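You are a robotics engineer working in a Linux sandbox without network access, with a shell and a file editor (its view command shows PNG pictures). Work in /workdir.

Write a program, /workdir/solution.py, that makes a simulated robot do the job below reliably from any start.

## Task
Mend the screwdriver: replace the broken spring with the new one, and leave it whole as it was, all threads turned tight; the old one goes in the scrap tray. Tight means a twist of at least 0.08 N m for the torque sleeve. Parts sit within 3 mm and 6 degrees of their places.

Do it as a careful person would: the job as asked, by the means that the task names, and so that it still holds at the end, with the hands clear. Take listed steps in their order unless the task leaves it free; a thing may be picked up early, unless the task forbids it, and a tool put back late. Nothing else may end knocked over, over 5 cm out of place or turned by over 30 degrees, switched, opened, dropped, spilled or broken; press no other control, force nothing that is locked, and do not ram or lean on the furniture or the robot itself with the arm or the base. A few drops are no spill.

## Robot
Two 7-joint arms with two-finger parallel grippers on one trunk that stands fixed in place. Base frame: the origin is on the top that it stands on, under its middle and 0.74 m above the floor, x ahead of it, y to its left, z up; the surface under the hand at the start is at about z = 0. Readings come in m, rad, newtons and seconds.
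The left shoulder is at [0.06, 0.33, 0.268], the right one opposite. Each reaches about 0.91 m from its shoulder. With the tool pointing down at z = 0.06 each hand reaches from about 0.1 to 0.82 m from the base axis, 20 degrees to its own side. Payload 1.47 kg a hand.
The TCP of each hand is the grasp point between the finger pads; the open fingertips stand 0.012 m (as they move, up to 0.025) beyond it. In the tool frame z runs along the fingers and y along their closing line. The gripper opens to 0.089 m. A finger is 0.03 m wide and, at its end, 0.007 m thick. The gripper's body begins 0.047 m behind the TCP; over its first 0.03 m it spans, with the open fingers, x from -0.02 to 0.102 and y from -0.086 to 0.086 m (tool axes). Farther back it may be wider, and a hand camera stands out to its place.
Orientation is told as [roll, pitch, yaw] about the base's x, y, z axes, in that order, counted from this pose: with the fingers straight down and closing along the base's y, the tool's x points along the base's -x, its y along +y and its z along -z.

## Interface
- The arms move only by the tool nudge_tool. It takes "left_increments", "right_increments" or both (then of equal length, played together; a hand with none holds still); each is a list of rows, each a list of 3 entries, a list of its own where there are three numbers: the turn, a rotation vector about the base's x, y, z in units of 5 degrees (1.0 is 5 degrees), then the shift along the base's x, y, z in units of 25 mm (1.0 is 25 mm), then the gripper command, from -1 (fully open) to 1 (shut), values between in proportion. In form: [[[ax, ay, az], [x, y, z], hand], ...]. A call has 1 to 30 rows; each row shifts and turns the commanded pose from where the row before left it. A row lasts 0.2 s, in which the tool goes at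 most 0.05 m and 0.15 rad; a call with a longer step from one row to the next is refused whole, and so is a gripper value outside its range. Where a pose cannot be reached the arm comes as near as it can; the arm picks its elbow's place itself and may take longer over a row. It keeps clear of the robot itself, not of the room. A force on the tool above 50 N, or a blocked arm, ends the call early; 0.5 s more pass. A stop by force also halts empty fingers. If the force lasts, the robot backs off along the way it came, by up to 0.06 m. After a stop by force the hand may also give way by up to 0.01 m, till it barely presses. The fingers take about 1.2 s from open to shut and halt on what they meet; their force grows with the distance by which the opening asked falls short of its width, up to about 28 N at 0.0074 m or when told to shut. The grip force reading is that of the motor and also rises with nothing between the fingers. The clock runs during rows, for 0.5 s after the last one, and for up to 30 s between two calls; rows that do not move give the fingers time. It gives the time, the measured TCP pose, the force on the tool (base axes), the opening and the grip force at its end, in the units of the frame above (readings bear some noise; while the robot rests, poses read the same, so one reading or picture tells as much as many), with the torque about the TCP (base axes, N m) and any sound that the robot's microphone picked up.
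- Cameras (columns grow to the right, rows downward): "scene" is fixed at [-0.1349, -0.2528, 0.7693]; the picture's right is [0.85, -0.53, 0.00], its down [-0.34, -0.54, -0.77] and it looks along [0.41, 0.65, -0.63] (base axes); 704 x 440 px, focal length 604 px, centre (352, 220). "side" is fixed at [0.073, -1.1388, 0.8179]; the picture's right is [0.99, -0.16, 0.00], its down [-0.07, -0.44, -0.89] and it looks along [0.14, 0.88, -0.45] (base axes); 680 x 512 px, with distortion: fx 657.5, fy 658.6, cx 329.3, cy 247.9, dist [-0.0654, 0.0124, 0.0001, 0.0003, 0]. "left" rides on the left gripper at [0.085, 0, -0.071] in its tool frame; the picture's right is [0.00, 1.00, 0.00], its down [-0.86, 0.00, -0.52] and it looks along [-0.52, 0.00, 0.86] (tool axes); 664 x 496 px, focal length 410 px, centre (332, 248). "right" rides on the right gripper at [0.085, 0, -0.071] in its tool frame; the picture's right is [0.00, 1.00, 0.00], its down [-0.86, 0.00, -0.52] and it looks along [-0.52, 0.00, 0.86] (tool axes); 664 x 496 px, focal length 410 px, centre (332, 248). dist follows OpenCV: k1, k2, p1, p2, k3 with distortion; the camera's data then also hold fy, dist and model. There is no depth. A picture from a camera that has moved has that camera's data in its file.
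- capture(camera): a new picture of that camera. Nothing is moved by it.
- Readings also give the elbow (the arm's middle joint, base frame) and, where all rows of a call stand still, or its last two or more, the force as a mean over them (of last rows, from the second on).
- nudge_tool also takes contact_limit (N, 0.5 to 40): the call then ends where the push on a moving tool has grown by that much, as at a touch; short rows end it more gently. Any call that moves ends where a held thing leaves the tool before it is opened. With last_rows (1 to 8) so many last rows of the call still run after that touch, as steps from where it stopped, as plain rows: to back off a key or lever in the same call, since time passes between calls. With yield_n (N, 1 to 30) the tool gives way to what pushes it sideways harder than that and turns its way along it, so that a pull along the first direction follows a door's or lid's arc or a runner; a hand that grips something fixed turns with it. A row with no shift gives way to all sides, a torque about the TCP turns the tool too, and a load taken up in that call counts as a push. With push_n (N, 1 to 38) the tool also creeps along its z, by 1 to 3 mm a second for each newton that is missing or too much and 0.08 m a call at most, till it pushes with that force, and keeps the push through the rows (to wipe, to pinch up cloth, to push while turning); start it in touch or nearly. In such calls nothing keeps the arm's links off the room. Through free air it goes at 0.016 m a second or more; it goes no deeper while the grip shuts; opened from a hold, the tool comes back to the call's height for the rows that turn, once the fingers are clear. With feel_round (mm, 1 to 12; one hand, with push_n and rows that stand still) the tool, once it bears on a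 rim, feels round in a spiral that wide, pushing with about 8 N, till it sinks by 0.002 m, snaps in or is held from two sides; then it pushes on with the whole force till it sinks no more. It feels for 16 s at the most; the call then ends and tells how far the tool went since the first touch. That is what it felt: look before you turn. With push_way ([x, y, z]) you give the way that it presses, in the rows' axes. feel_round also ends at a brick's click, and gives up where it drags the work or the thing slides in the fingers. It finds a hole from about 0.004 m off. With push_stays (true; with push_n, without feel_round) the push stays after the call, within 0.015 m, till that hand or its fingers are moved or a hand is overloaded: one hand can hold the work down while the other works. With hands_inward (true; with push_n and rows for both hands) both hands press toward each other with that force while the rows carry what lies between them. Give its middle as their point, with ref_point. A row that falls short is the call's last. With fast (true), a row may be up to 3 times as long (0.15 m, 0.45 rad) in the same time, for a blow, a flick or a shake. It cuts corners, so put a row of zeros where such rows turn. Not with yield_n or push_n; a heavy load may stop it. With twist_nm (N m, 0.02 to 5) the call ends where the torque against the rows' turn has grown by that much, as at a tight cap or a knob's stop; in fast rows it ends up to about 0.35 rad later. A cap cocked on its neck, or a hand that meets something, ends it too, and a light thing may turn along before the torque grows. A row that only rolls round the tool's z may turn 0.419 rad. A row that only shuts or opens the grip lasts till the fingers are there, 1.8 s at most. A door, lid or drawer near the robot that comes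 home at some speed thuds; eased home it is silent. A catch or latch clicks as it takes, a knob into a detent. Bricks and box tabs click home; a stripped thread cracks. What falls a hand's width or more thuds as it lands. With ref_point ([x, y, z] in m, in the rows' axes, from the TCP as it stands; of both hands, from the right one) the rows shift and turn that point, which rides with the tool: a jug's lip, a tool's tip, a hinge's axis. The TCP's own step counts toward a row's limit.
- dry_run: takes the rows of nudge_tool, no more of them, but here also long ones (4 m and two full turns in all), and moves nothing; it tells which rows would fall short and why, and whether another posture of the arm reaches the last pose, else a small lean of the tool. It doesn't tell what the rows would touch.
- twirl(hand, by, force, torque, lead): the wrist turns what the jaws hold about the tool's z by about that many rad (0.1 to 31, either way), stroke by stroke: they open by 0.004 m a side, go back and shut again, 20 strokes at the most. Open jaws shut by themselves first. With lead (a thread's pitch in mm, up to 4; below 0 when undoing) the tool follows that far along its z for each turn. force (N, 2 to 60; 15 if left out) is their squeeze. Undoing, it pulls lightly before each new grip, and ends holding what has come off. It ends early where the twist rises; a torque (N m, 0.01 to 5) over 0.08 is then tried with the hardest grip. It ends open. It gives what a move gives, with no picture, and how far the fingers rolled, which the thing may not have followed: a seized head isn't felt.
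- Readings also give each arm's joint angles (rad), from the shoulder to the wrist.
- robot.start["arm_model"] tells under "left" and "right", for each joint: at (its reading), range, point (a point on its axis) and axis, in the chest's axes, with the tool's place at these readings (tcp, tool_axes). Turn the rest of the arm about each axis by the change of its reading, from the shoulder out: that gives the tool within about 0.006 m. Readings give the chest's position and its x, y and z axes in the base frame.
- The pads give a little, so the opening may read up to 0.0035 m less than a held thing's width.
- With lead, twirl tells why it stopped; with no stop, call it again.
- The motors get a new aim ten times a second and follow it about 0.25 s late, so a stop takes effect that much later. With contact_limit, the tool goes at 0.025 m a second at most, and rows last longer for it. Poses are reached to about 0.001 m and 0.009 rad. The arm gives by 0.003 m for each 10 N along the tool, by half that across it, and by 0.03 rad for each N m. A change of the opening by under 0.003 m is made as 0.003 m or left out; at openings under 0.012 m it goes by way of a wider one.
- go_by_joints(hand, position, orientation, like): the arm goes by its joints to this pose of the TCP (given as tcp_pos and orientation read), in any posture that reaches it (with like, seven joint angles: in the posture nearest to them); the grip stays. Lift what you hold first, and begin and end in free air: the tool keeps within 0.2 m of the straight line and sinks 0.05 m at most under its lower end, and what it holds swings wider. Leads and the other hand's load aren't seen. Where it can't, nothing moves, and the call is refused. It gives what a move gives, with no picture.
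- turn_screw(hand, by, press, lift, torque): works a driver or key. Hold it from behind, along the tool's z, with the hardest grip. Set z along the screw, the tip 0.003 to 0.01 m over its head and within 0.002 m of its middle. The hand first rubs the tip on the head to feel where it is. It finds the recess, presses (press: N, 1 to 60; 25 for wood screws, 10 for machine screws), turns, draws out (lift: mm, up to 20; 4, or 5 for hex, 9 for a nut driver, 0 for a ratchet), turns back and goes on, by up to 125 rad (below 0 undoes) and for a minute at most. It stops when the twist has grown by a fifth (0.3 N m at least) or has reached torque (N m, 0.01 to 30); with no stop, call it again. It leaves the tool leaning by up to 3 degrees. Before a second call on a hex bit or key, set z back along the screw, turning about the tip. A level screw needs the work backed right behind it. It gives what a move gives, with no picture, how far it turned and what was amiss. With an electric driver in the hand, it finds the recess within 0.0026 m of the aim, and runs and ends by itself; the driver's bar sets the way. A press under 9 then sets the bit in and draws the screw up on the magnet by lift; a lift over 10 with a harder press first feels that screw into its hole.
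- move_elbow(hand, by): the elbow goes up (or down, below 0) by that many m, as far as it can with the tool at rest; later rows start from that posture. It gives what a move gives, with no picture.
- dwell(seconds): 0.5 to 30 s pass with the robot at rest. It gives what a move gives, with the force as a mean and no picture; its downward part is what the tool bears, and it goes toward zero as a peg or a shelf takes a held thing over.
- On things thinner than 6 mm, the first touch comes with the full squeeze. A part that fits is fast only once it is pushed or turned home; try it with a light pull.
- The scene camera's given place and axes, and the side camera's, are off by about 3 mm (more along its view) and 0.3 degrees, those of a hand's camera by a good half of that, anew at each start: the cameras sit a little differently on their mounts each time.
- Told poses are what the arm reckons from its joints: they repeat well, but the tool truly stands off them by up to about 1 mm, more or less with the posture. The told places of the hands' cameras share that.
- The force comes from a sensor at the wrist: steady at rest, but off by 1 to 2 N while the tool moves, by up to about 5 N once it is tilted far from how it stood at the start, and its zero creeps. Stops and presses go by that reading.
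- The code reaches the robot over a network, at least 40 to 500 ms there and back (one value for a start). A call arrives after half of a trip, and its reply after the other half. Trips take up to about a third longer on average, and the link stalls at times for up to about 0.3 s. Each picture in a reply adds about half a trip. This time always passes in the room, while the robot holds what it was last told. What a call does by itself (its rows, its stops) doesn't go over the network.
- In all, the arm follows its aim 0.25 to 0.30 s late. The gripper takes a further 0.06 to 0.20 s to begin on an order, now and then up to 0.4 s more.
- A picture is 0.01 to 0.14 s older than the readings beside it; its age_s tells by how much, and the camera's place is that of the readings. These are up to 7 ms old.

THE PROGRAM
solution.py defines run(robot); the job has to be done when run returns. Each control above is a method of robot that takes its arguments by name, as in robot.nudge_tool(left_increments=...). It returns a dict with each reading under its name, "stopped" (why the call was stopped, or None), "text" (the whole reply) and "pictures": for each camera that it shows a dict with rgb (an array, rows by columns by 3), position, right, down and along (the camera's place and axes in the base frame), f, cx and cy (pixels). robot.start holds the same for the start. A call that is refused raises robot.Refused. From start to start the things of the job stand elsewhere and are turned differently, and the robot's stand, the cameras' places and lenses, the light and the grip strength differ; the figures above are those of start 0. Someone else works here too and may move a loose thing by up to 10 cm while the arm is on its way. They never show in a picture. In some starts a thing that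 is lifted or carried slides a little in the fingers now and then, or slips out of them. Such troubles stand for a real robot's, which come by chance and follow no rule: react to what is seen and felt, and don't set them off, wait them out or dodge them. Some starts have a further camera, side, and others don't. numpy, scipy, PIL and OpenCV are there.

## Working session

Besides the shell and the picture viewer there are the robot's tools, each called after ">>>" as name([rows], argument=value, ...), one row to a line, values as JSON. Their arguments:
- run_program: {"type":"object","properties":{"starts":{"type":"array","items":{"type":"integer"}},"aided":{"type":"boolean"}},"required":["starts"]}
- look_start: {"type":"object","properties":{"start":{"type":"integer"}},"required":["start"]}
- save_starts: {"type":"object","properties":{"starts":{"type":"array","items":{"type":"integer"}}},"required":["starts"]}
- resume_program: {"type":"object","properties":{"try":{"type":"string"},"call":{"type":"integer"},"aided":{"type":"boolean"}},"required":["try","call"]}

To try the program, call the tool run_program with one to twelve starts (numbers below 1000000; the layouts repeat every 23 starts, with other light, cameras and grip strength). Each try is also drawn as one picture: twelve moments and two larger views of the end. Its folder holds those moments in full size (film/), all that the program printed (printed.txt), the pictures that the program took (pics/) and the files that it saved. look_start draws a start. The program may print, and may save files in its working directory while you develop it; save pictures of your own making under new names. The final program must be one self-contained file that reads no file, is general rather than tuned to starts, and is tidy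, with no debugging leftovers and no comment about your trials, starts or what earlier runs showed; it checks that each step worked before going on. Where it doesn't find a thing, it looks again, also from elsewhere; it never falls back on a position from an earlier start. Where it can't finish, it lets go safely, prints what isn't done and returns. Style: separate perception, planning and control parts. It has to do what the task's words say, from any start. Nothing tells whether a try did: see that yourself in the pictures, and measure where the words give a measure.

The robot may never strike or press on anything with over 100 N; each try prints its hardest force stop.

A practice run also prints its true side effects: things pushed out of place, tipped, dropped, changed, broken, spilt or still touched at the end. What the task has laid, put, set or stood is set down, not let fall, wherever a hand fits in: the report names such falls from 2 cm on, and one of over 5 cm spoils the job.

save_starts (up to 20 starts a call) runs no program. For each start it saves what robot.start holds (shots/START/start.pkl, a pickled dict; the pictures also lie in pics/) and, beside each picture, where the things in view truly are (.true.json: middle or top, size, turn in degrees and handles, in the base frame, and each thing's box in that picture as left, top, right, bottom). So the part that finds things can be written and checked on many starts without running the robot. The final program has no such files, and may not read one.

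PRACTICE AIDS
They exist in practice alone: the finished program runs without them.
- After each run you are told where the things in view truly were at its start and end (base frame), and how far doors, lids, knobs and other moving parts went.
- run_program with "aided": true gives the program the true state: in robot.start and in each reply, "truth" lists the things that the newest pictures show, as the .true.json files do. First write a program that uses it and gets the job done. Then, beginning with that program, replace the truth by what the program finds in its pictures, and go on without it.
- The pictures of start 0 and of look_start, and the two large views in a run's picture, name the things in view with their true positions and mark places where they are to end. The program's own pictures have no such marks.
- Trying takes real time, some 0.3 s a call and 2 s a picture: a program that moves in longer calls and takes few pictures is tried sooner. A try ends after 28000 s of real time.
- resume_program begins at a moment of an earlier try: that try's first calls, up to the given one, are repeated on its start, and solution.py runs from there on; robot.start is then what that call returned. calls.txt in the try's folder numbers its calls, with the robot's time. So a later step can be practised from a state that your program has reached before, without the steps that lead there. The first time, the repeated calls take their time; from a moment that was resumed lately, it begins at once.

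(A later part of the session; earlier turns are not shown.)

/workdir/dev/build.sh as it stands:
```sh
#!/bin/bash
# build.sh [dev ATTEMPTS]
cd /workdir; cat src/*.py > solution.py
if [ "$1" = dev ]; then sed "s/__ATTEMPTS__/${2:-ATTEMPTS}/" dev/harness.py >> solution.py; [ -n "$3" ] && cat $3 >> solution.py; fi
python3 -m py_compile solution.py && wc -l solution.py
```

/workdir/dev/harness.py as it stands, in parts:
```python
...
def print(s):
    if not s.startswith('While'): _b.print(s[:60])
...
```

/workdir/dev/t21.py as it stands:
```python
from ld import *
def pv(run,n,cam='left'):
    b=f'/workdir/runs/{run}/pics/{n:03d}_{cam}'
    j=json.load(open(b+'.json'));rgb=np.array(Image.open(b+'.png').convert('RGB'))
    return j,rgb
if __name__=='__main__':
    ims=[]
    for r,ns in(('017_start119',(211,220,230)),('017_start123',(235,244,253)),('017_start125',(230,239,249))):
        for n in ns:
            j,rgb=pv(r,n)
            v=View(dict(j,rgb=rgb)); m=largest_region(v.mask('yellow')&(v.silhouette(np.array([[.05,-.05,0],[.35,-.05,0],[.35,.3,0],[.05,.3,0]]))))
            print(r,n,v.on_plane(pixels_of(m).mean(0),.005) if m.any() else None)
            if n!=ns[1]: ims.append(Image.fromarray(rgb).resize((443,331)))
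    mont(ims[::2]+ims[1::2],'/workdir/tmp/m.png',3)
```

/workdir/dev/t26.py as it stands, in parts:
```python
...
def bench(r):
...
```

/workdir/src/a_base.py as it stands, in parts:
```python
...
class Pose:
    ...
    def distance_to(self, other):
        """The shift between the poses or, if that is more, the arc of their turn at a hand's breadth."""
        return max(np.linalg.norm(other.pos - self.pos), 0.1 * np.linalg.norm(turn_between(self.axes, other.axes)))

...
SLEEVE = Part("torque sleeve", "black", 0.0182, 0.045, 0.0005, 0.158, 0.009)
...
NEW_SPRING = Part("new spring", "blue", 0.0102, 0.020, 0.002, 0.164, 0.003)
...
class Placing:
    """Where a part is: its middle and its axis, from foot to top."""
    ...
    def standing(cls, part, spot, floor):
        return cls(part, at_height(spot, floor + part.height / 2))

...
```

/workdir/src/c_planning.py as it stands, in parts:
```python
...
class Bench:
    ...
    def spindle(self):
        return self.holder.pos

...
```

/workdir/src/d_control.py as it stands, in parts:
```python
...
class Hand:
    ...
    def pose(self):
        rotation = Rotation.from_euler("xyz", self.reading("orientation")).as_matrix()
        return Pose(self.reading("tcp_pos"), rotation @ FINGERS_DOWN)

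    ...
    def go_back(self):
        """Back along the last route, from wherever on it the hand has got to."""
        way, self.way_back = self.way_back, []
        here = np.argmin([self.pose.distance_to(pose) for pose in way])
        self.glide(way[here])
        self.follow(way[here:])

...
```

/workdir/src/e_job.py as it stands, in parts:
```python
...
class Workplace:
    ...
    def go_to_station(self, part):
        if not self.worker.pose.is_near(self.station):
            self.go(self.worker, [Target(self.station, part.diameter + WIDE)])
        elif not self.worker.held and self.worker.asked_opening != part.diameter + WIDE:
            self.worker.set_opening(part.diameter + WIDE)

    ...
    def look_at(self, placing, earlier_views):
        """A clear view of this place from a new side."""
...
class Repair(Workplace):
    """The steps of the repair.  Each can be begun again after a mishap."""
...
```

```bash
cd /workdir && sed -n 1500,1805p solution.py; cat dev/deadend.py; cat dev/harness.py
```

```text
    def spot_part(self, part, views):
        for spot in likely_spots(views + self.fixed_views(), part, self.bench.open_ground()):
            placing = self.inspect(part, spot)
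            if placing:
                return placing
        return None

    def locate(self, part):
        """Where the part is; if that is not known, it is sought."""
        placing = (self.bench.parts.get(part) or self.seen_on_spindle(part)
                   or self.spot_part(part, self.overview())
                   or self.spot_part(part, self.overview(0.34, (-1.3, -0.6, 0.3, 1.2, 1.9))))
        if placing is None:
            raise Mishap(f"the {part.name} is nowhere to be seen")
        self.bench.note(placing)
        return placing

    # ---- Picking up and setting down

    def grip(self, hand, placing, pose):
        """Come down round the part and shut the fingers on it."""
        part, opening = placing.part, hand.asked_opening
        self.bench.parts.pop(part, None)
        if not hand.creep(pose.shifted(-0.02 * pose.axes[:, 2])) or not hand.creep(pose):
            raise Mishap(f"the fingers met something beside the {part.name}")
        hand.set_opening(0.0)
        held = placing.into(hand.pose).between_pads()
        if not hand.grips(held):
            hand.set_opening(opening)
            raise Mishap(f"the {part.name} is not in the fingers")
        hand.held = held

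    def pick_up(self, hand, placing, targets):
        part, spot = placing.part, at_height(placing.centre, placing.lowest)
        target = self.go(hand, targets, part)
        view = hand.look()
        seen = confirm_part(view, placing) or placing
        if seen is placing and looks_vacant(view, spot, part, self.bench.in_tray(spot)):
            del self.bench.parts[part]
            raise Mishap(f"the {part.name} is not where it was")
        self.grip(hand, seen, target.pose.shifted(seen.centre - placing.centre))
        hand.glide(target.hover)
        return target

    def set_down(self, hand, spots, floor, tilts, suits=None):
        part = hand.held.part
        target = self.go(hand, releases(hand.arm, hand.held, spots, floor, tilts), suits=suits)
        spot = at_height(target.pose.to_world(hand.held.centre), floor)
        vacant = looks_vacant(hand.look(), spot, part, self.bench.in_tray(spot), hand.held)
        if not vacant or hand.feel_down(target.pose) is None:
            self.bench.bare &= grid_distance(spot) > 0.005
            raise Mishap(f"the {part.name} finds no rest where it was to go")
        hand.let_go()
        hand.glide(target.hover)
        return spot

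    def is_handy(self, placing):
        """Whether the worker can go on with a part that rests like this."""
        grips = top_grips if placing.upright else righting_grips
        return any(self.planner(self.worker, ignoring=placing.part).workable(grips(self.worker.arm, placing)))

    def put_aside(self, hand, tilt=None):
        """Set what the hand holds on a free spot of the bench."""
        held, verdicts = hand.held, {}

        def leaves_it_handy(target):
            placing = held.out_of(target.pose).settled()
            key = tuple(np.r_[placing.centre, placing.axis].round(2))
            if key not in verdicts:
                verdicts[key] = self.is_handy(placing)
            return verdicts[key]

        spots = self.bench.free_spots(self.worker.arm, held.part)
        spot = self.set_down(hand, spots, 0.0, [hand.pose.tilt if tilt is None else tilt], leaves_it_handy)
        self.bench.note(self.inspect(held.part, spot, hand.look()))

    def rearrange(self, placing):
        """Stand a part up or move it into the open, with whichever hand can."""
        kinds = [shifting_grips] if placing.upright else [righting_grips, shifting_grips]
        for grips, hand in product(kinds, (self.worker, self.helper)):
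            targets = list(grips(hand.arm, placing))
            if any(self.planner(hand, ignoring=placing.part).workable(targets)):
                try:
                    target = self.pick_up(hand, placing, targets)
                except NoWay:
                    continue
                return self.put_aside(hand, target.next_tilt)
        raise Mishap(f"neither hand can get at the {placing.part.name}")

    def make_ready(self, part):
        """See to it that the part stands where the worker can take it from above."""
        for _ in range(5):
            placing = self.locate(part)
            if self.bench.on_spindle(placing) or placing.upright and self.is_handy(placing):
                return placing
            self.rearrange(placing)
        raise Mishap(f"the {part.name} does not come to stand")

    def fetch(self, part):
        """Take the part into the working hand, with its axis along the fingers."""
        placing, hand = self.make_ready(part), self.worker
        if not self.bench.on_spindle(placing):
            try:
                self.pick_up(hand, placing, top_grips(hand.arm, placing))
            except NoWay:
                self.rearrange(placing)
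                raise
            return
        self.go_to_station(part)
        if not self.bench.on_seat(placing):     # it may lean to one side
            hand.set_opening(FULL_OPENING)
        pose = grip_over(placing, self.station.side)
        self.grip(hand, placing, pose)
        if not hand.creep(self.station):
            hand.creep(pose)
            hand.let_go()
            raise Mishap(f"the {part.name} sticks on the spindle")

    def seat_pose(self, part):
        return grip_over(Placing.standing(part, self.bench.spindle, part.seat), self.station.side)

    def tidy_hands(self):
        for hand in (self.worker, self.helper):
            self.back_off(hand)
            if hand.held:
                self.put_aside(hand)


class Repair(Workplace):
    """The steps of the repair.  Each can be begun again after a mishap."""

    def prepare(self):
        views = self.survey()
        self.centre_on_sleeve()
        self.bench.note(self.spot_part(NEW_SPRING, views))

    def centre_on_sleeve(self):
        """Find the screwdriver's axis, and the camera's true place, by rolling the hand round the sleeve."""
        hand, bench = self.worker, self.bench
        hand.mount_error = np.zeros(3)
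        self.go_to_station(SLEEVE)
        seen = confirm_part(hand.look(), Placing.standing(SLEEVE, bench.spindle, SLEEVE_TIGHT))
        if seen is None:
            raise Mishap("the sleeve does not show under the hand")
        bench.holder = replace(bench.holder, pos=at_height(seen.centre, 0.0))
        seat = self.seat_pose(SLEEVE)
        hand.glide(self.station)
        if not hand.creep(seat):
            raise Mishap("the fingers met the sleeve")
        views = [hand.look()]
        for swing in (STROKE, -2 * STROKE):
            hand.play(hand.roll_rows(swing))
            views.append(hand.look())
        hand.play(hand.roll_rows(STROKE))
        found = centre_on_band(views, bench.spindle)
        if found is None:
            raise Mishap("the sleeve's band does not show clearly")
        spot, hand.mount_error = found
        bench.holder = replace(bench.holder, pos=spot)
        hand.glide(self.station)

    def reach_sleeve(self):
        seat = self.seat_pose(SLEEVE)
        self.go_to_station(SLEEVE)
        if not self.worker.creep(seat):
            raise Mishap("the fingers met the sleeve")
        return seat

    def unscrew(self):
        hand, seat, turned = self.worker, self.reach_sleeve(), 0.0
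        while turned < THREAD_ANGLE + STROKE or not hand.comes_loose():
            if turned > 2 * THREAD_ANGLE:
                raise Mishap("the sleeve does not come off its thread")
            turned += max(hand.stroke(seat, +1), STROKE)
        hand.glide(Pose(seat.pos, hand.pose.axes))
        hand.begin_stroke(seat, 0.0)
        hand.glide(self.station)

    def take_off(self, part):
        if self.bench.on_spindle(self.locate(part)):
            self.fetch(part)
            self.put_aside(self.worker)
            if self.bench.on_spindle(self.locate(part)):
                raise Mishap(f"the {part.name} is still on the spindle")

    def sight_tray(self):
        bench = self.bench
        bench.tray = find_tray([self.worker.look()])
        if bench.tray is None:
            self.overview()
        if bench.tray is None:
            raise Mishap("the scrap tray is nowhere to be seen")

    def scrap(self, part):
        hand, bench, placing = self.worker, self.bench, self.locate(part)
        if bench.in_tray(placing.centre):       # it fell there: set it down anew, if the fingers fit round it
            try:
                self.pick_up(hand, placing, shifting_grips(hand.arm, placing))
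            except NoWay:
                return
        else:
            self.go_to_station(part)
            self.sight_tray()
            self.fetch(part)
        offsets = sorted(product((0, -0.015, 0.015), (0, -0.012, 0.012), (0,)), key=np.linalg.norm)
        tilts = hand.pose.tilt + np.radians([0, -5, 5, -10, 10, -15, -20])
        spot = self.set_down(hand, bench.tray.to_world(offsets), TRAY_FLOOR, tilts)
        if looks_vacant(hand.look(), spot, part, in_tray=True):
            raise Mishap(f"the {part.name} is not in the tray")
        bench.note(Placing.standing(part, spot, TRAY_FLOOR))

    def check_grip(self):
        expected = self.worker.held.out_of(self.worker.pose)
        seen = confirm_part(self.worker.look(), expected, margin=0.02)
        if seen and apart(seen.centre, expected.centre) > 0.005:
            raise Mishap(f"the {expected.part.name} has slid in the fingers")

    def slip_over_spindle(self):
        """Lower the held part to its seat, feeling round for the way where it catches."""
        hand, part = self.worker, self.worker.held.part
        seat = Placing.standing(part, self.bench.spindle, part.seat)
        goal = self.station.shifted(seat.centre - hand.held.out_of(self.station).centre)
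        offsets = [radius * level(angle) for radius in (0.001, 0.002) for angle in np.arange(6) * np.pi / 3]
        # A part that has slid down in the fingers is on its seat early, wherever it is tried.
        for offset, allowance in [(offset, 0.0028) for offset in [STILL] + offsets] + [(STILL, 0.008)]:
            hand.glide(Pose(at_height(goal.pos + offset, hand.pose.pos[2] + 0.003), goal.axes))
            above = hand.feel_down(goal.shifted(offset))
            if above is None:
                break
            if above < allowance:
                return
        raise Mishap(f"the {part.name} does not come to rest on its seat")

    def fit(self, part):
        self.fetch(part)
        self.go_to_station(part)
        self.check_grip()
        self.slip_over_spindle()
        self.worker.let_go()
        self.worker.glide(self.station)
        if not self.bench.on_seat(self.locate(part)):
            raise Mishap(f"the {part.name} is not on its seat")

    def tighten(self):
        hand, seat, tight = self.worker, self.reach_sleeve(), False
        for turned in np.arange(0, 2 * THREAD_ANGLE, 2 * STROKE):
            step = 0.4 if turned < THREAD_ANGLE - 4 * STROKE else 0.15
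            tight = not hand.stroke(seat, -1, step, twist_nm=SEATING_TWIST) and hand.cinch(seat, FINAL_TWIST)
            if tight:
                break
        hand.set_opening(SLEEVE.diameter + WIDE)
        seen = confirm_part(hand.look(), Placing.standing(SLEEVE, self.bench.spindle, SLEEVE_TIGHT))
        hand.glide(self.station)
        if not tight or seen is None or apart(seen.centre, self.bench.spindle) > 0.0025:
            raise Mishap("the sleeve does not screw home")

    def stand_clear(self):
        self.go(self.worker, [Target(self.rest_pose(self.worker), FULL_OPENING)])

    def give_up(self):
        """Lower whatever is still held onto what is below it."""
        for hand in (self.worker, self.helper):
            if hand.held:
                with suppress(Mishap):
                    hand.creep(hand.pose.shifted(-UP * hand.pose.pos[2]), 0.003)
                    hand.let_go()

    def steps(self):
        """What to do, how, and whether the rest depends on it."""
        return [
            ("find the screwdriver", self.prepare, True),
            ("lay the new spring ready", lambda: self.make_ready(NEW_SPRING), True),
            ("unscrew the torque sleeve", self.unscrew, True),
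            ("take off the torque sleeve", lambda: self.take_off(SLEEVE), True),
            ("take off the thrust ring", lambda: self.take_off(RING), True),
            ("put the broken spring in the scrap tray", lambda: self.scrap(OLD_SPRING), False),
            ("fit the new spring", lambda: self.fit(NEW_SPRING), True),
            ("fit the thrust ring", lambda: self.fit(RING), True),
            ("fit the torque sleeve", lambda: self.fit(SLEEVE), True),
            ("tighten the torque sleeve", self.tighten, True),
        ]

    def persist(self, name, step):
        """Tells whether the step came off within a few attempts."""
        for _ in range(ATTEMPTS):
            try:
                self.tidy_hands()
                step()
                return True
            except (Mishap, self.robot.Refused) as mishap:
                print(f"While trying to {name}: {mishap}.")
        return False


def run(robot):
    repair, undone, stuck = Repair(robot), [], False
    for name, step, vital in repair.steps():
        if stuck or not repair.persist(name, step):
            undone.append(name)
            stuck |= vital
    if not repair.persist("stand clear", repair.stand_clear):
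        repair.give_up()
        if not repair.persist("stand clear", repair.stand_clear):
            undone.append("stand clear")
    print("Not done: " + "; ".join(undone) + "." if undone else "The screwdriver is mended.")

# ---------------- dev: visit awkward spots ----------------
_ld=Workplace.leave_dead_end
def _leave(s,h,p):
    n=len(h.way_back); t=_t.process_time(); _ld(s,h,p); _S['ldt']=_S.get('ldt',0)+_t.process_time()-t
    if len(h.way_back)<n: L('>> BACKED OUT',n-len(h.way_back)); _S['bo']=_S.get('bo',0)+1
Workplace.leave_dead_end=_leave
def _steps(s):
    def tour():
        s.overview(0.34, (-1.3, -0.6, 0.3, 1.2, 1.9))
        dy=s.bench.spindle[1]-.36
        for x,y in((.476,-.10),(.45,-.25),(.5,.55),(.3,-.4),(-.03,.45),(.5,.02)):
            s.inspect(NEW_SPRING,np.array([x,y+dy,0.]))
        s.go_to_station(SLEEVE); _b.print('backed out',_S.get('bo',0),'cpu',round(_S['ldt']))
    return [("find",s.prepare,True),("tour",tour,True)]
Repair.steps=_steps


# ---------------- dev harness ----------------
import builtins as _b, pickle as _pk, time as _t, traceback as _tb, os as _os
_log=open('log.txt','w'); _S={'n':0,'t':0,'truth':{},'views':0}
def L(*a): _b.print(f"[{_S['n']:3d} {_S['t']:6.1f}]",*a,file=_log,flush=True)
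def mm(v): return '('+','.join(f'{x*1e3:.1f}' for x in np.atleast_1d(v))+')'
def pl(p): return None if p is None else f"{p.part.name} {mm(p.centre)} ax{np.round(p.axis,2).tolist()}"
class Spy:
    def __init__(s,r): s.r=r; s.start=r.start; s.Refused=r.Refused
    def __getattr__(s,k):
        def f(**kw):
            _S['n']+=1
            try: o=getattr(s.r,k)(**kw)
            except s.r.Refused as e: L(k,'REFUSED',e); raise
            _S['t']=o.get('time',_S['t'])
            if k=='capture':
                tr=o.get('truth',[]); _S['truth']={t['name']:t for t in tr}
                L('capture',kw['camera'],[(t['name'][:6],t.get('centre',t.get('top')),t.get('tilt')) for t in tr if t['name'][:4] in('torq','thru','brok','new ')])
            elif k=='dry_run':
                if 'every row is in reach' not in o['text']: L('DRY',o['text'][:300].replace('\n',' '))
            else:
                h='left' if 'left_increments' in kw or kw.get('hand')=='left' else 'right'
                P=Pose(np.array(o[h+'_tcp_pos']),Rotation.from_euler('xyz',o[h+'_orientation']).as_matrix()@FINGERS_DOWN)
                ex=[(a,str(v)[:110]) for a,v in o.items() if not a.startswith(('left','right','chest','stopped')) and a not in('time','text','pictures','truth','arm_model')]
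                L(h[0],len(kw.get(h+'_increments',[])),mm(P.pos),f's{P.side:.2f} t{P.tilt:.2f}','F',o.get(h+'_mean force',o[h+'_force']),'Mz',o[h+'_moment'][2],'g',o[h+'_finger_gap'],'q',np.round(o[h+'_joint angles'],1).tolist(),('STOP '+o['stopped'][10:110]) if o['stopped'] else '',ex or '')
            return o
        return f
def _wrap(owner,name,show):
    g=owner if isinstance(owner,dict) else None
    f=g[name] if g else getattr(owner,name)
    def w(*a,**k):
        if show is None: L('>>',name,[x.name if isinstance(x,(Part,Hand)) else x for x in a if isinstance(x,(Part,Hand,str))])
        try: r=f(*a,**k)
        except Mishap as e:
            if not getattr(e,'told',0): e.told=1; L('!! MISHAP in',name,e)
            raise
        if show: L('  ',name,'->',show(r,*a))
        return r
    if g: g[name]=w
    else: setattr(owner,name,w)
def _err(r,part):
    t=_S['truth'].get(part.name); d=_S.pop('doubt',[])
    return f"{pl(r) or part.name+' None'} doubt {[round(1e3*x,2) for x in d[:1]+sorted(d[1:])[:1]]}"+(f" err {mm(r.centre-t['centre'])}" if r and t else '')
_d=fit_placing
def fit_placing(tr,p):
    r=_d(tr,p); _S.setdefault('doubt',[]).append(r[1]); return r
_vi=View.__init__
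def _vinit(s,picture,tool=None,mount_error=np.zeros(3)):
    _vi(s,picture,tool,mount_error); s.n=_S['n']
    _os.makedirs('v',exist_ok=True)
    if s.n: _pk.dump((dict(picture,rgb=cv2.imencode('.png',np.asarray(picture['rgb']))[1]),tool and (tool.pos,tool.axes),mount_error,_S['truth']),open(f'v/{s.n:03d}.pkl','wb'))
View.__init__=_vinit
_calls=[]
def _rec(kind,r,views,part,*rest):
    _calls.append((kind,[v.n for v in views],part.name,rest,r and (r.centre,r.axis))); _pk.dump(_calls,open('percep.pkl','wb'))
    return _err(r,part)
_wrap(globals(),'confirm_part',lambda r,v,g,*a:_rec('confirm',r,[v],g.part,g.centre,g.axis))
_wrap(globals(),'recognise_part',lambda r,v,p,s,f:_rec('recognise',r[0],v,p,s,f)+f' D={r[1]:.2f}')
_wrap(globals(),'likely_spots',lambda r,*a:[mm(x[:2]) for x in r])
_wrap(globals(),'centre_on_band',lambda r,*a:r and (mm(r[0]),mm(r[1])))
_wrap(globals(),'find_screwdriver',lambda r,*a:r is not None and mm(r))
for _n in('find_tray','find_leaflet','find_holder'): _wrap(globals(),_n,lambda r,*a:r and (mm(r.pos),round(np.degrees(heading(r.axes[:,0])))))
_wrap(Hand,'feel_down',lambda r,*a:r if r is None else mm(r))
_wrap(globals(),'looks_vacant',lambda r,*a:r)
_wrap(Hand,'cinch',lambda r,*a:r)
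_wrap(Hand,'comes_loose',lambda r,*a:r)
_wrap(Workplace,'grip',lambda r,s,h,*a:pl(h.held))
for _n in('persist',): _wrap(Repair,_n,None)
for _n in('pick_up','set_down','rearrange','inspect','overview','fetch','tidy_hands','spot_part'): _wrap(Workplace,_n,None)
for _n in('slip_over_spindle','centre_on_sleeve','tighten','unscrew','fit','scrap','take_off'): _wrap(Repair,_n,None)
_wrap(Workplace,'travel',lambda r,s,h,*a:f"polar {np.round(h.arm.to_polar(r.pose),2).tolist()} cpu {_t.process_time():.0f}")
ATTEMPTS=__ATTEMPTS__
def print(s):
    if not s.startswith('While'): _b.print(s[:60])
_run=run
def run(robot):
    try: _run(Spy(robot))
    except Exception: L(_tb.format_exc()); _b.print(_tb.format_exc()[-600:])
```

```bash
cd /workdir && cat > dev/goback.py <<'EOF'

# ---------------- dev: force go_back ----------------
def _steps(s):
    def tour():
        dy=s.bench.spindle[1]-.36
        for x,y in((.476,-.10),(.5,.55)):
            s.look_at(Placing.standing(NEW_SPRING,np.array([x,y+dy,0.]),0.0),[])
            h=s.worker; begin=h.way_back[-1]; far=h.pose.distance_to(begin)
            h.go_back()
            _b.print('went back',round(far,3),'->',round(h.pose.distance_to(begin),4))
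        s.go_to_station(SLEEVE)
    return [("find",s.prepare,True),("tour",tour,True)]
Repair.steps=_steps
EOF
bash dev/build.sh dev 2 dev/goback.py
```

```text
1897 solution.py
```

>>> run_program(starts=[10,3], aided=true)

```text
start 10: the program ran to its end; ended at 90 s after 46 calls; force stops 0; side effects: none; picture: runs/032_start10/film.png
truly, at the start (base frame, m): new spring middle [0.239, 0.262, 0.01], turned 84.0 degrees; torque sleeve middle [0.2, 0.36, 0.174], turned -90.0 degrees; scrap tray top [0.18, 0.52, 0.004], turned -90.0 degrees; purple and green fan jig middle [0.349, -0.063, 0.031], turned -90.0 degrees; clutch leaflet middle [0.4, 0.27, 0.133], turned -96.0 degrees; wide white plug middle [0.202, -0.059, 0.005], turned -90.0 degrees; scrap tray middle [0.18, 0.52, 0.015], turned -90.0 degrees; narrow white plug middle [0.201, -0.107, 0.005], turned -90.0 degrees; channel chart middle [0.541, -0.285, 0.133], turned -90.0 degrees
truly, at the end (base frame, m): new spring middle [0.239, 0.262, 0.01], turned 84.0 degrees; torque sleeve middle [0.2, 0.36, 0.174], turned -90.0 degrees; scrap tray top [0.18, 0.52, 0.004], turned -90.0 degrees; ageing supply middle [0.33, -0.285, 0.038], turned -90.0 degrees; channel chart middle [0.541, -0.285, 0.133], turned -90.0 degrees; purple and green fan jig middle [0.349, -0.063, 0.031], turned -90.0 degrees; scrap tray middle [0.18, 0.52, 0.015], turned -90.0 degrees; wide red plug middle [0.202, -0.194, 0.005], turned -90.0 degrees; narrow white plug middle [0.201, -0.107, 0.005], turned -90.0 degrees
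went back 0.376 -> 0.0009
went back 0.36 -> 0.0004
The screwdriver is mended.

start 3: the program ran to its end; ended at 124 s after 52 calls; force stops 0; side effects: none; picture: runs/032_start3/film.png
truly, at the start (base frame, m): new spring middle [0.291, 0.384, 0.01], turned -106.0 degrees; torque sleeve middle [0.2, 0.31, 0.174], turned -90.0 degrees; scrap tray top [0.18, 0.47, 0.004], turned -90.0 degrees; clutch leaflet middle [0.456, 0.215, 0.133], turned -79.0 degrees; purple and green fan jig middle [0.349, -0.113, 0.031], turned -90.0 degrees; wide white plug middle [0.202, -0.109, 0.005], turned -90.0 degrees
truly, at the end (base frame, m): new spring middle [0.291, 0.384, 0.01], turned -106.0 degrees; torque sleeve middle [0.2, 0.31, 0.174], turned -90.0 degrees; scrap tray top [0.18, 0.47, 0.004], turned -90.0 degrees; purple and green fan jig middle [0.349, -0.113, 0.031], turned -90.0 degrees; ageing supply middle [0.33, -0.335, 0.038], turned -90.0 degrees; channel chart middle [0.541, -0.335, 0.133], turned -90.0 degrees; narrow white plug middle [0.201, -0.157, 0.005], turned -90.0 degrees; wide red plug middle [0.202, -0.244, 0.005], turned -90.0 degrees; wide white plug middle [0.202, -0.109, 0.005], turned -90.0 degrees
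went back 0.537 -> 0.0009
went back 0.186 -> 0.0008
The screwdriver is mended.
```

```bash
cd /workdir && bash dev/build.sh && python3 dev/tidy.py && cp solution.py tmp/v3.py && md5sum solution.py && tail -5 solution.py
```

```text
1805 solution.py
once: ['__bool__', 'run']
undefined: set()
long: []
trailing: []
blank runs: []
0586a87eb5b8af21987145dcb67f1d8d  solution.py
    if not repair.persist("stand clear", repair.stand_clear):
        repair.give_up()
        if not repair.persist("stand clear", repair.stand_clear):
            undone.append("stand clear")
    print("Not done: " + "; ".join(undone) + "." if undone else "The screwdriver is mended.")
```

>>> run_program(starts=[5012,778820,5054,5003,5043,5056,5092,5084,5101,5097,5032,5106])

```text
start 5012: the program ran to its end; ended at 691 s after 326 calls; force stops 0; side effects: none; picture: runs/033_start5012/film.png
truly, at the start (base frame, m): new spring middle [0.22, 0.175, 0.01], turned -88.0 degrees; torque sleeve middle [0.2, 0.36, 0.174], turned -90.0 degrees; scrap tray top [0.18, 0.52, 0.004], turned -90.0 degrees; purple and green fan jig middle [0.349, -0.063, 0.031], turned -90.0 degrees
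truly, at the end (base frame, m): new spring middle [0.201, 0.36, 0.174], turned -32.0 degrees; thrust ring middle [0.2, 0.36, 0.189], turned -111.0 degrees; torque sleeve middle [0.2, 0.36, 0.174], turned -163.0 degrees; broken spring middle [0.181, 0.52, 0.014], turned -63.0 degrees; scrap tray top [0.18, 0.52, 0.004], turned -90.0 degrees; ageing supply middle [0.33, -0.285, 0.038], turned -90.0 degrees; channel chart middle [0.541, -0.285, 0.133], turned -90.0 degrees; purple and green fan jig middle [0.349, -0.063, 0.031], turned -90.0 degrees; scrap tray middle [0.18, 0.52, 0.015], turned -90.0 degrees; wide red plug middle [0.202, -0.194, 0.005], turned -90.0 degrees; narrow white plug middle [0.201, -0.107, 0.005], turned -90.0 degrees
While trying to fit the torque sleeve: the torque sleeve is not where it was.
The screwdriver is mended.

start 778820: the program ran to its end; ended at 716 s after 297 calls; force stops 0; side effects: none; picture: runs/033_start778820/film.png
truly, at the start (base frame, m): new spring middle [0.026, 0.22, 0.01], turned -173.0 degrees; torque sleeve middle [0.2, 0.31, 0.174], turned -90.0 degrees; scrap tray top [0.18, 0.47, 0.004], turned -90.0 degrees; purple and green fan jig middle [0.349, -0.113, 0.031], turned -90.0 degrees; clutch leaflet middle [0.422, 0.25, 0.133], turned -110.0 degrees
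truly, at the end (base frame, m): new spring middle [0.2, 0.309, 0.174], turned -33.0 degrees; thrust ring middle [0.2, 0.31, 0.189], turned -90.0 degrees; torque sleeve middle [0.2, 0.31, 0.174], turned -122.0 degrees; broken spring middle [0.179, 0.469, 0.014], turned -46.0 degrees; scrap tray top [0.18, 0.47, 0.004], turned -90.0 degrees; purple and green fan jig middle [0.349, -0.113, 0.031], turned -90.0 degrees; ageing supply middle [0.33, -0.335, 0.038], turned -90.0 degrees; channel chart middle [0.541, -0.335, 0.133], turned -90.0 degrees; narrow white plug middle [0.201, -0.157, 0.005], turned -90.0 degrees; wide red plug middle [0.202, -0.244, 0.005], turned -90.0 degrees; wide white plug middle [0.202, -0.109, 0.005], turned -90.0 degrees
While trying to fit the torque sleeve: the torque sleeve slipped out of the fingers.
The screwdriver is mended.

start 5054: the program ran to its end; ended at 683 s after 289 calls; force stops 0; side effects: none; picture: runs/033_start5054/film.png
truly, at the start (base frame, m): new spring middle [0.026, 0.22, 0.01], turned -173.0 degrees; torque sleeve middle [0.2, 0.31, 0.174], turned -90.0 degrees; scrap tray top [0.18, 0.47, 0.004], turned -90.0 degrees; clutch leaflet middle [0.422, 0.25, 0.133], turned -110.0 degrees; purple and green fan jig middle [0.349, -0.113, 0.031], turned -90.0 degrees
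truly, at the end (base frame, m): new spring middle [0.199, 0.31, 0.174], turned -7.0 degrees; torque sleeve middle [0.2, 0.31, 0.174], turned -130.0 degrees; broken spring middle [0.179, 0.468, 0.014], turned -47.0 degrees; scrap tray top [0.18, 0.47, 0.004], turned -90.0 degrees; purple and green fan jig middle [0.349, -0.113, 0.031], turned -90.0 degrees; ageing supply middle [0.33, -0.335, 0.038], turned -90.0 degrees; channel chart middle [0.541, -0.335, 0.133], turned -90.0 degrees; narrow white plug middle [0.201, -0.157, 0.005], turned -90.0 degrees; wide red plug middle [0.202, -0.244, 0.005], turned -90.0 degrees; wide white plug middle [0.202, -0.109, 0.005], turned -90.0 degrees
While trying to fit the thrust ring: the thrust ring is not where it was.
The screwdriver is mended.

start 5003: the program ran to its end; ended at 567 s after 291 calls; force stops 0; side effects: none; picture: runs/033_start5003/film.png
truly, at the start (base frame, m): new spring middle [0.22, 0.42, 0.01], turned 73.0 degrees; torque sleeve middle [0.2, 0.36, 0.174], turned -90.0 degrees; scrap tray top [0.18, 0.52, 0.004], turned -90.0 degrees; ageing supply middle [0.33, -0.285, 0.038], turned -90.0 degrees; channel chart middle [0.541, -0.285, 0.133], turned -90.0 degrees; pink and blue fan jig middle [0.349, -0.507, 0.031], turned -90.0 degrees; wide red plug middle [0.202, -0.193, 0.005], turned -90.0 degrees; scrap tray middle [0.18, 0.52, 0.015], turned -90.0 degrees; purple and green fan jig middle [0.349, -0.063, 0.031], turned -90.0 degrees; narrow white plug middle [0.201, -0.106, 0.005], turned -90.0 degrees
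truly, at the end (base frame, m): new spring middle [0.2, 0.36, 0.174], turned 12.0 degrees; torque sleeve middle [0.2, 0.36, 0.174], turned -65.0 degrees; broken spring middle [0.177, 0.519, 0.014], turned -60.0 degrees; scrap tray top [0.18, 0.52, 0.004], turned -90.0 degrees; ageing supply middle [0.33, -0.285, 0.038], turned -90.0 degrees; channel chart middle [0.541, -0.285, 0.133], turned -90.0 degrees; purple and green fan jig middle [0.349, -0.063, 0.031], turned -90.0 degrees; scrap tray middle [0.18, 0.52, 0.015], turned -90.0 degrees; wide red plug middle [0.202, -0.193, 0.005], turned -90.0 degrees; narrow white plug middle [0.201, -0.106, 0.005], turned -90.0 degrees
While trying to fit the torque sleeve: the torque sleeve has slid in the fingers.
The screwdriver is mended.

start 5043: the program ran to its end; ended at 699 s after 309 calls; force stops 0; side effects: none; picture: runs/033_start5043/film.png
truly, at the start (base frame, m): new spring middle [0.158, 0.249, 0.01], turned 8.0 degrees; torque sleeve middle [0.2, 0.31, 0.174], turned -90.0 degrees; scrap tray top [0.18, 0.47, 0.004], turned -90.0 degrees; clutch leaflet middle [0.452, 0.214, 0.133], turned -86.0 degrees; purple and green fan jig middle [0.349, -0.113, 0.031], turned -90.0 degrees; wide white plug middle [0.202, -0.109, 0.005], turned -90.0 degrees; cordless screwdriver middle [0.2, 0.31, 0.114], turned -90.0 degrees; scrap tray middle [0.18, 0.47, 0.015], turned -90.0 degrees
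truly, at the end (base frame, m): torque sleeve middle [0.2, 0.31, 0.174], turned -107.0 degrees; broken spring middle [0.179, 0.468, 0.014], turned -47.0 degrees; scrap tray top [0.18, 0.47, 0.004], turned -90.0 degrees; purple and green fan jig middle [0.349, -0.113, 0.031], turned -90.0 degrees; ageing supply middle [0.33, -0.335, 0.038], turned -90.0 degrees; channel chart middle [0.541, -0.335, 0.133], turned -90.0 degrees; narrow white plug middle [0.201, -0.157, 0.005], turned -90.0 degrees; wide red plug middle [0.202, -0.244, 0.005], turned -90.0 degrees; wide white plug middle [0.202, -0.109, 0.005], turned -90.0 degrees
While trying to lay the new spring ready: the new spring slipped out of the fingers.
The screwdriver is mended.

start 5056: the program ran to its end; ended at 530 s after 265 calls; force stops 0; side effects: none; picture: runs/033_start5056/film.png
truly, at the start (base frame, m): new spring middle [0.213, 0.205, 0.01], turned 132.0 degrees; torque sleeve middle [0.2, 0.31, 0.174], turned -90.0 degrees; scrap tray top [0.18, 0.47, 0.004], turned -90.0 degrees; purple and green fan jig middle [0.349, -0.113, 0.031], turned -90.0 degrees; clutch leaflet middle [0.421, 0.278, 0.133], turned -85.0 degrees
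truly, at the end (base frame, m): new spring middle [0.2, 0.309, 0.174], turned 168.0 degrees; torque sleeve middle [0.2, 0.31, 0.174], turned -108.0 degrees; broken spring middle [0.181, 0.469, 0.014], turned -48.0 degrees; scrap tray top [0.18, 0.47, 0.004], turned -90.0 degrees; purple and green fan jig middle [0.349, -0.113, 0.031], turned -90.0 degrees; ageing supply middle [0.33, -0.335, 0.038], turned -90.0 degrees; channel chart middle [0.541, -0.335, 0.133], turned -90.0 degrees; narrow white plug middle [0.201, -0.156, 0.005], turned -90.0 degrees; wide red plug middle [0.202, -0.243, 0.005], turned -90.0 degrees; wide white plug middle [0.202, -0.109, 0.005], turned -90.0 degrees
The screwdriver is mended.

start 5092: the program ran to its end; ended at 670 s after 340 calls; force stops 0; side effects: none; picture: runs/033_start5092/film.png
truly, at the start (base frame, m): new spring middle [0.07, 0.092, 0.01], turned 10.0 degrees; torque sleeve middle [0.2, 0.31, 0.174], turned -90.0 degrees; scrap tray top [0.18, 0.47, 0.004], turned -90.0 degrees; purple and green fan jig middle [0.349, -0.113, 0.031], turned -90.0 degrees
truly, at the end (base frame, m): thrust ring middle [0.2, 0.31, 0.189], turned -71.0 degrees; torque sleeve middle [0.2, 0.31, 0.174], turned -73.0 degrees; broken spring middle [0.18, 0.47, 0.014], turned -39.0 degrees; scrap tray top [0.18, 0.47, 0.004], turned -90.0 degrees; purple and green fan jig middle [0.349, -0.113, 0.031], turned -90.0 degrees; ageing supply middle [0.33, -0.335, 0.038], turned -90.0 degrees; channel chart middle [0.541, -0.335, 0.133], turned -90.0 degrees; narrow white plug middle [0.201, -0.156, 0.005], turned -90.0 degrees; wide red plug middle [0.202, -0.243, 0.005], turned -90.0 degrees; wide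 white plug middle [0.202, -0.109, 0.005], turned -90.0 degrees
While trying to take off the torque sleeve: the torque sleeve slipped out of the fingers.
The screwdriver is mended.

start 5084: the program ran to its end; ended at 578 s after 265 calls; force stops 0; side effects: none; picture: runs/033_start5084/film.png
truly, at the start (base frame, m): new spring middle [0.053, 0.18, 0.01], turned -43.0 degrees; torque sleeve middle [0.2, 0.31, 0.174], turned -90.0 degrees; scrap tray top [0.18, 0.47, 0.004], turned -90.0 degrees; purple and green fan jig middle [0.349, -0.113, 0.031], turned -90.0 degrees; cordless screwdriver middle [0.2, 0.31, 0.114], turned -90.0 degrees; clutch leaflet middle [0.44, 0.293, 0.133], turned -94.0 degrees
truly, at the end (base frame, m): new spring middle [0.201, 0.31, 0.174], turned 11.0 degrees; torque sleeve middle [0.2, 0.31, 0.174], turned -108.0 degrees; broken spring middle [0.178, 0.47, 0.014], turned -47.0 degrees; scrap tray top [0.18, 0.47, 0.004], turned -90.0 degrees; purple and green fan jig middle [0.349, -0.113, 0.031], turned -90.0 degrees; ageing supply middle [0.33, -0.335, 0.038], turned -90.0 degrees; channel chart middle [0.541, -0.335, 0.133], turned -90.0 degrees; narrow white plug middle [0.201, -0.157, 0.005], turned -90.0 degrees; wide red plug middle [0.202, -0.244, 0.005], turned -90.0 degrees; wide white plug middle [0.202, -0.109, 0.005], turned -90.0 degrees
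The screwdriver is mended.

start 5101: the program ran to its end; ended at 513 s after 272 calls; force stops 0; side effects: none; picture: runs/033_start5101/film.png
truly, at the start (base frame, m): new spring middle [0.277, 0.249, 0.01], turned -95.0 degrees; torque sleeve middle [0.2, 0.31, 0.174], turned -90.0 degrees; scrap tray top [0.18, 0.47, 0.004], turned -90.0 degrees; clutch leaflet middle [0.449, 0.218, 0.133], turned -92.0 degrees; purple and green fan jig middle [0.349, -0.113, 0.031], turned -90.0 degrees; wide white plug middle [0.202, -0.109, 0.005], turned -90.0 degrees; cordless screwdriver middle [0.2, 0.31, 0.114], turned -90.0 degrees
truly, at the end (base frame, m): new spring middle [0.2, 0.31, 0.174], turned -97.0 degrees; torque sleeve middle [0.2, 0.31, 0.174], turned 132.0 degrees; broken spring middle [0.18, 0.47, 0.014], turned -46.0 degrees; scrap tray top [0.18, 0.47, 0.004], turned -90.0 degrees; purple and green fan jig middle [0.349, -0.113, 0.031], turned -90.0 degrees; ageing supply middle [0.33, -0.335, 0.038], turned -90.0 degrees; channel chart middle [0.541, -0.335, 0.133], turned -90.0 degrees; narrow white plug middle [0.201, -0.157, 0.005], turned -90.0 degrees; wide red plug middle [0.202, -0.244, 0.005], turned -90.0 degrees; wide white plug middle [0.202, -0.109, 0.005], turned -90.0 degrees
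The screwdriver is mended.

start 5097: the program ran to its end; ended at 469 s after 246 calls; force stops 0; side effects: none; picture: runs/033_start5097/film.png
truly, at the start (base frame, m): new spring middle [0.318, 0.379, 0.01], turned -7.0 degrees; torque sleeve middle [0.2, 0.31, 0.174], turned -90.0 degrees; scrap tray top [0.18, 0.47, 0.004], turned -90.0 degrees; purple and green fan jig middle [0.349, -0.113, 0.031], turned -90.0 degrees
truly, at the end (base frame, m): new spring middle [0.2, 0.311, 0.174], turned -27.0 degrees; torque sleeve middle [0.2, 0.31, 0.174], turned -42.0 degrees; broken spring middle [0.177, 0.467, 0.014], turned -44.0 degrees; scrap tray top [0.18, 0.47, 0.004], turned -90.0 degrees; purple and green fan jig middle [0.349, -0.113, 0.031], turned -90.0 degrees; ageing supply middle [0.33, -0.335, 0.038], turned -90.0 degrees; channel chart middle [0.541, -0.335, 0.133], turned -90.0 degrees; narrow white plug middle [0.201, -0.157, 0.005], turned -90.0 degrees; wide red plug middle [0.202, -0.244, 0.005], turned -90.0 degrees; wide white plug middle [0.202, -0.109, 0.005], turned -90.0 degrees
The screwdriver is mended.

start 5032: the program ran to its end; ended at 587 s after 278 calls; force stops 0; side effects: none; picture: runs/033_start5032/film.png
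truly, at the start (base frame, m): new spring middle [0.277, 0.249, 0.01], turned -95.0 degrees; torque sleeve middle [0.2, 0.31, 0.174], turned -90.0 degrees; scrap tray top [0.18, 0.47, 0.004], turned -90.0 degrees; clutch leaflet middle [0.449, 0.218, 0.133], turned -92.0 degrees; purple and green fan jig middle [0.349, -0.113, 0.031], turned -90.0 degrees
truly, at the end (base frame, m): new spring middle [0.2, 0.31, 0.174], turned -98.0 degrees; thrust ring middle [0.2, 0.31, 0.189], turned -54.0 degrees; torque sleeve middle [0.2, 0.31, 0.174], turned -30.0 degrees; broken spring middle [0.178, 0.47, 0.014], turned -38.0 degrees; scrap tray top [0.18, 0.47, 0.004], turned -90.0 degrees; purple and green fan jig middle [0.349, -0.113, 0.031], turned -90.0 degrees; ageing supply middle [0.33, -0.335, 0.038], turned -90.0 degrees; channel chart middle [0.541, -0.335, 0.133], turned -90.0 degrees; narrow white plug middle [0.201, -0.157, 0.005], turned -90.0 degrees; wide red plug middle [0.202, -0.244, 0.005], turned -90.0 degrees; wide white plug middle [0.202, -0.109, 0.005], turned -90.0 degrees
While trying to fit the thrust ring: the thrust ring slipped out of the fingers.
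The screwdriver is mended.

start 5106: the program ran to its end; ended at 571 s after 276 calls; force stops 0; side effects: none; picture: runs/033_start5106/film.png
truly, at the start (base frame, m): new spring middle [0.177, 0.221, 0.01], turned 125.0 degrees; torque sleeve middle [0.2, 0.31, 0.174], turned -90.0 degrees; scrap tray top [0.18, 0.47, 0.004], turned -90.0 degrees; clutch leaflet middle [0.445, 0.241, 0.133], turned -74.0 degrees; purple and green fan jig middle [0.349, -0.113, 0.031], turned -90.0 degrees; wide white plug middle [0.202, -0.109, 0.005], turned -90.0 degrees; cordless screwdriver middle [0.2, 0.31, 0.114], turned -90.0 degrees
truly, at the end (base frame, m): new spring middle [0.201, 0.31, 0.174], turned -174.0 degrees; torque sleeve middle [0.2, 0.31, 0.174], turned -56.0 degrees; broken spring middle [0.177, 0.465, 0.014], turned -38.0 degrees; scrap tray top [0.18, 0.47, 0.004], turned -90.0 degrees; purple and green fan jig middle [0.349, -0.113, 0.031], turned -90.0 degrees; ageing supply middle [0.33, -0.335, 0.038], turned -90.0 degrees; channel chart middle [0.541, -0.335, 0.133], turned -90.0 degrees; narrow white plug middle [0.201, -0.157, 0.005], turned -90.0 degrees; wide red plug middle [0.202, -0.244, 0.005], turned -90.0 degrees; wide white plug middle [0.202, -0.109, 0.005], turned -90.0 degrees
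The screwdriver is mended.
```

```bash
cd /workdir && cat dev/t22.py && python3 dev/t22.py 'runs/033_*' ; ls -la tmp/m.png
```

```text
from t21 import *
import sys
ims=[]
for d in sorted(x for g in sys.argv[1].split(',') for x in glob.glob('/workdir/runs/'+g)):
    r=d.split('/')[-1]; s=int(r.split('start')[1]); y=.36 if s%23 in(10,12,21) else .31
    sp=np.array([.2,y,0]); best=None
    for f in sorted(glob.glob(d+'/pics/*_left.json'))[::-1]:
        n=int(os.path.basename(f)[:3]); j,rgb=pv(r,n); v=View(dict(j,rgb=rgb)); v.raw=rgb
        if abs(v.pos[2]-.343)<.01 and apart(v.pos,sp)<.1 and v.sample(v.mask('yellow'),Placing.standing(RING,sp,.184).circle(.009,.009)).mean()>.3:
            best=v;break
    print(r,n if best else None,end='; ')
    if best: ims.append(crop(best,sp+UP*.18,.035,160))
mont(ims,'/workdir/tmp/m.png',8)
-rw-r--r-- 1 agent agent 181255 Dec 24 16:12 tmp/m.png
Traceback (most recent call last):
  File "/workdir/dev/t22.py", line 13, in <module>
    mont(ims,'/workdir/tmp/m.png',8)
    ~~~~^^^^^^^^^^^^^^^^^^^^^^^^^^^^
  File "/workdir/dev/mont.py", line 6, in mont
    W=max(i.width for i in ims);H=max(i.height for i in ims)
ValueError: max() iterable argument is empty
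```

```bash
cd /workdir && python3 dev/t22.py '033_*' ; ls -la tmp/m.png
```

```text
033_start5003 284; 033_start5012 301; 033_start5032 266; 033_start5043 291; 033_start5054 279; 033_start5056 257; 033_start5084 257; 033_start5092 324; 033_start5097 233; 033_start5101 240; 033_start5106 267; 033_start778820 288; -rw-r--r-- 1 agent agent 490989 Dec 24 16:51 tmp/m.png
```

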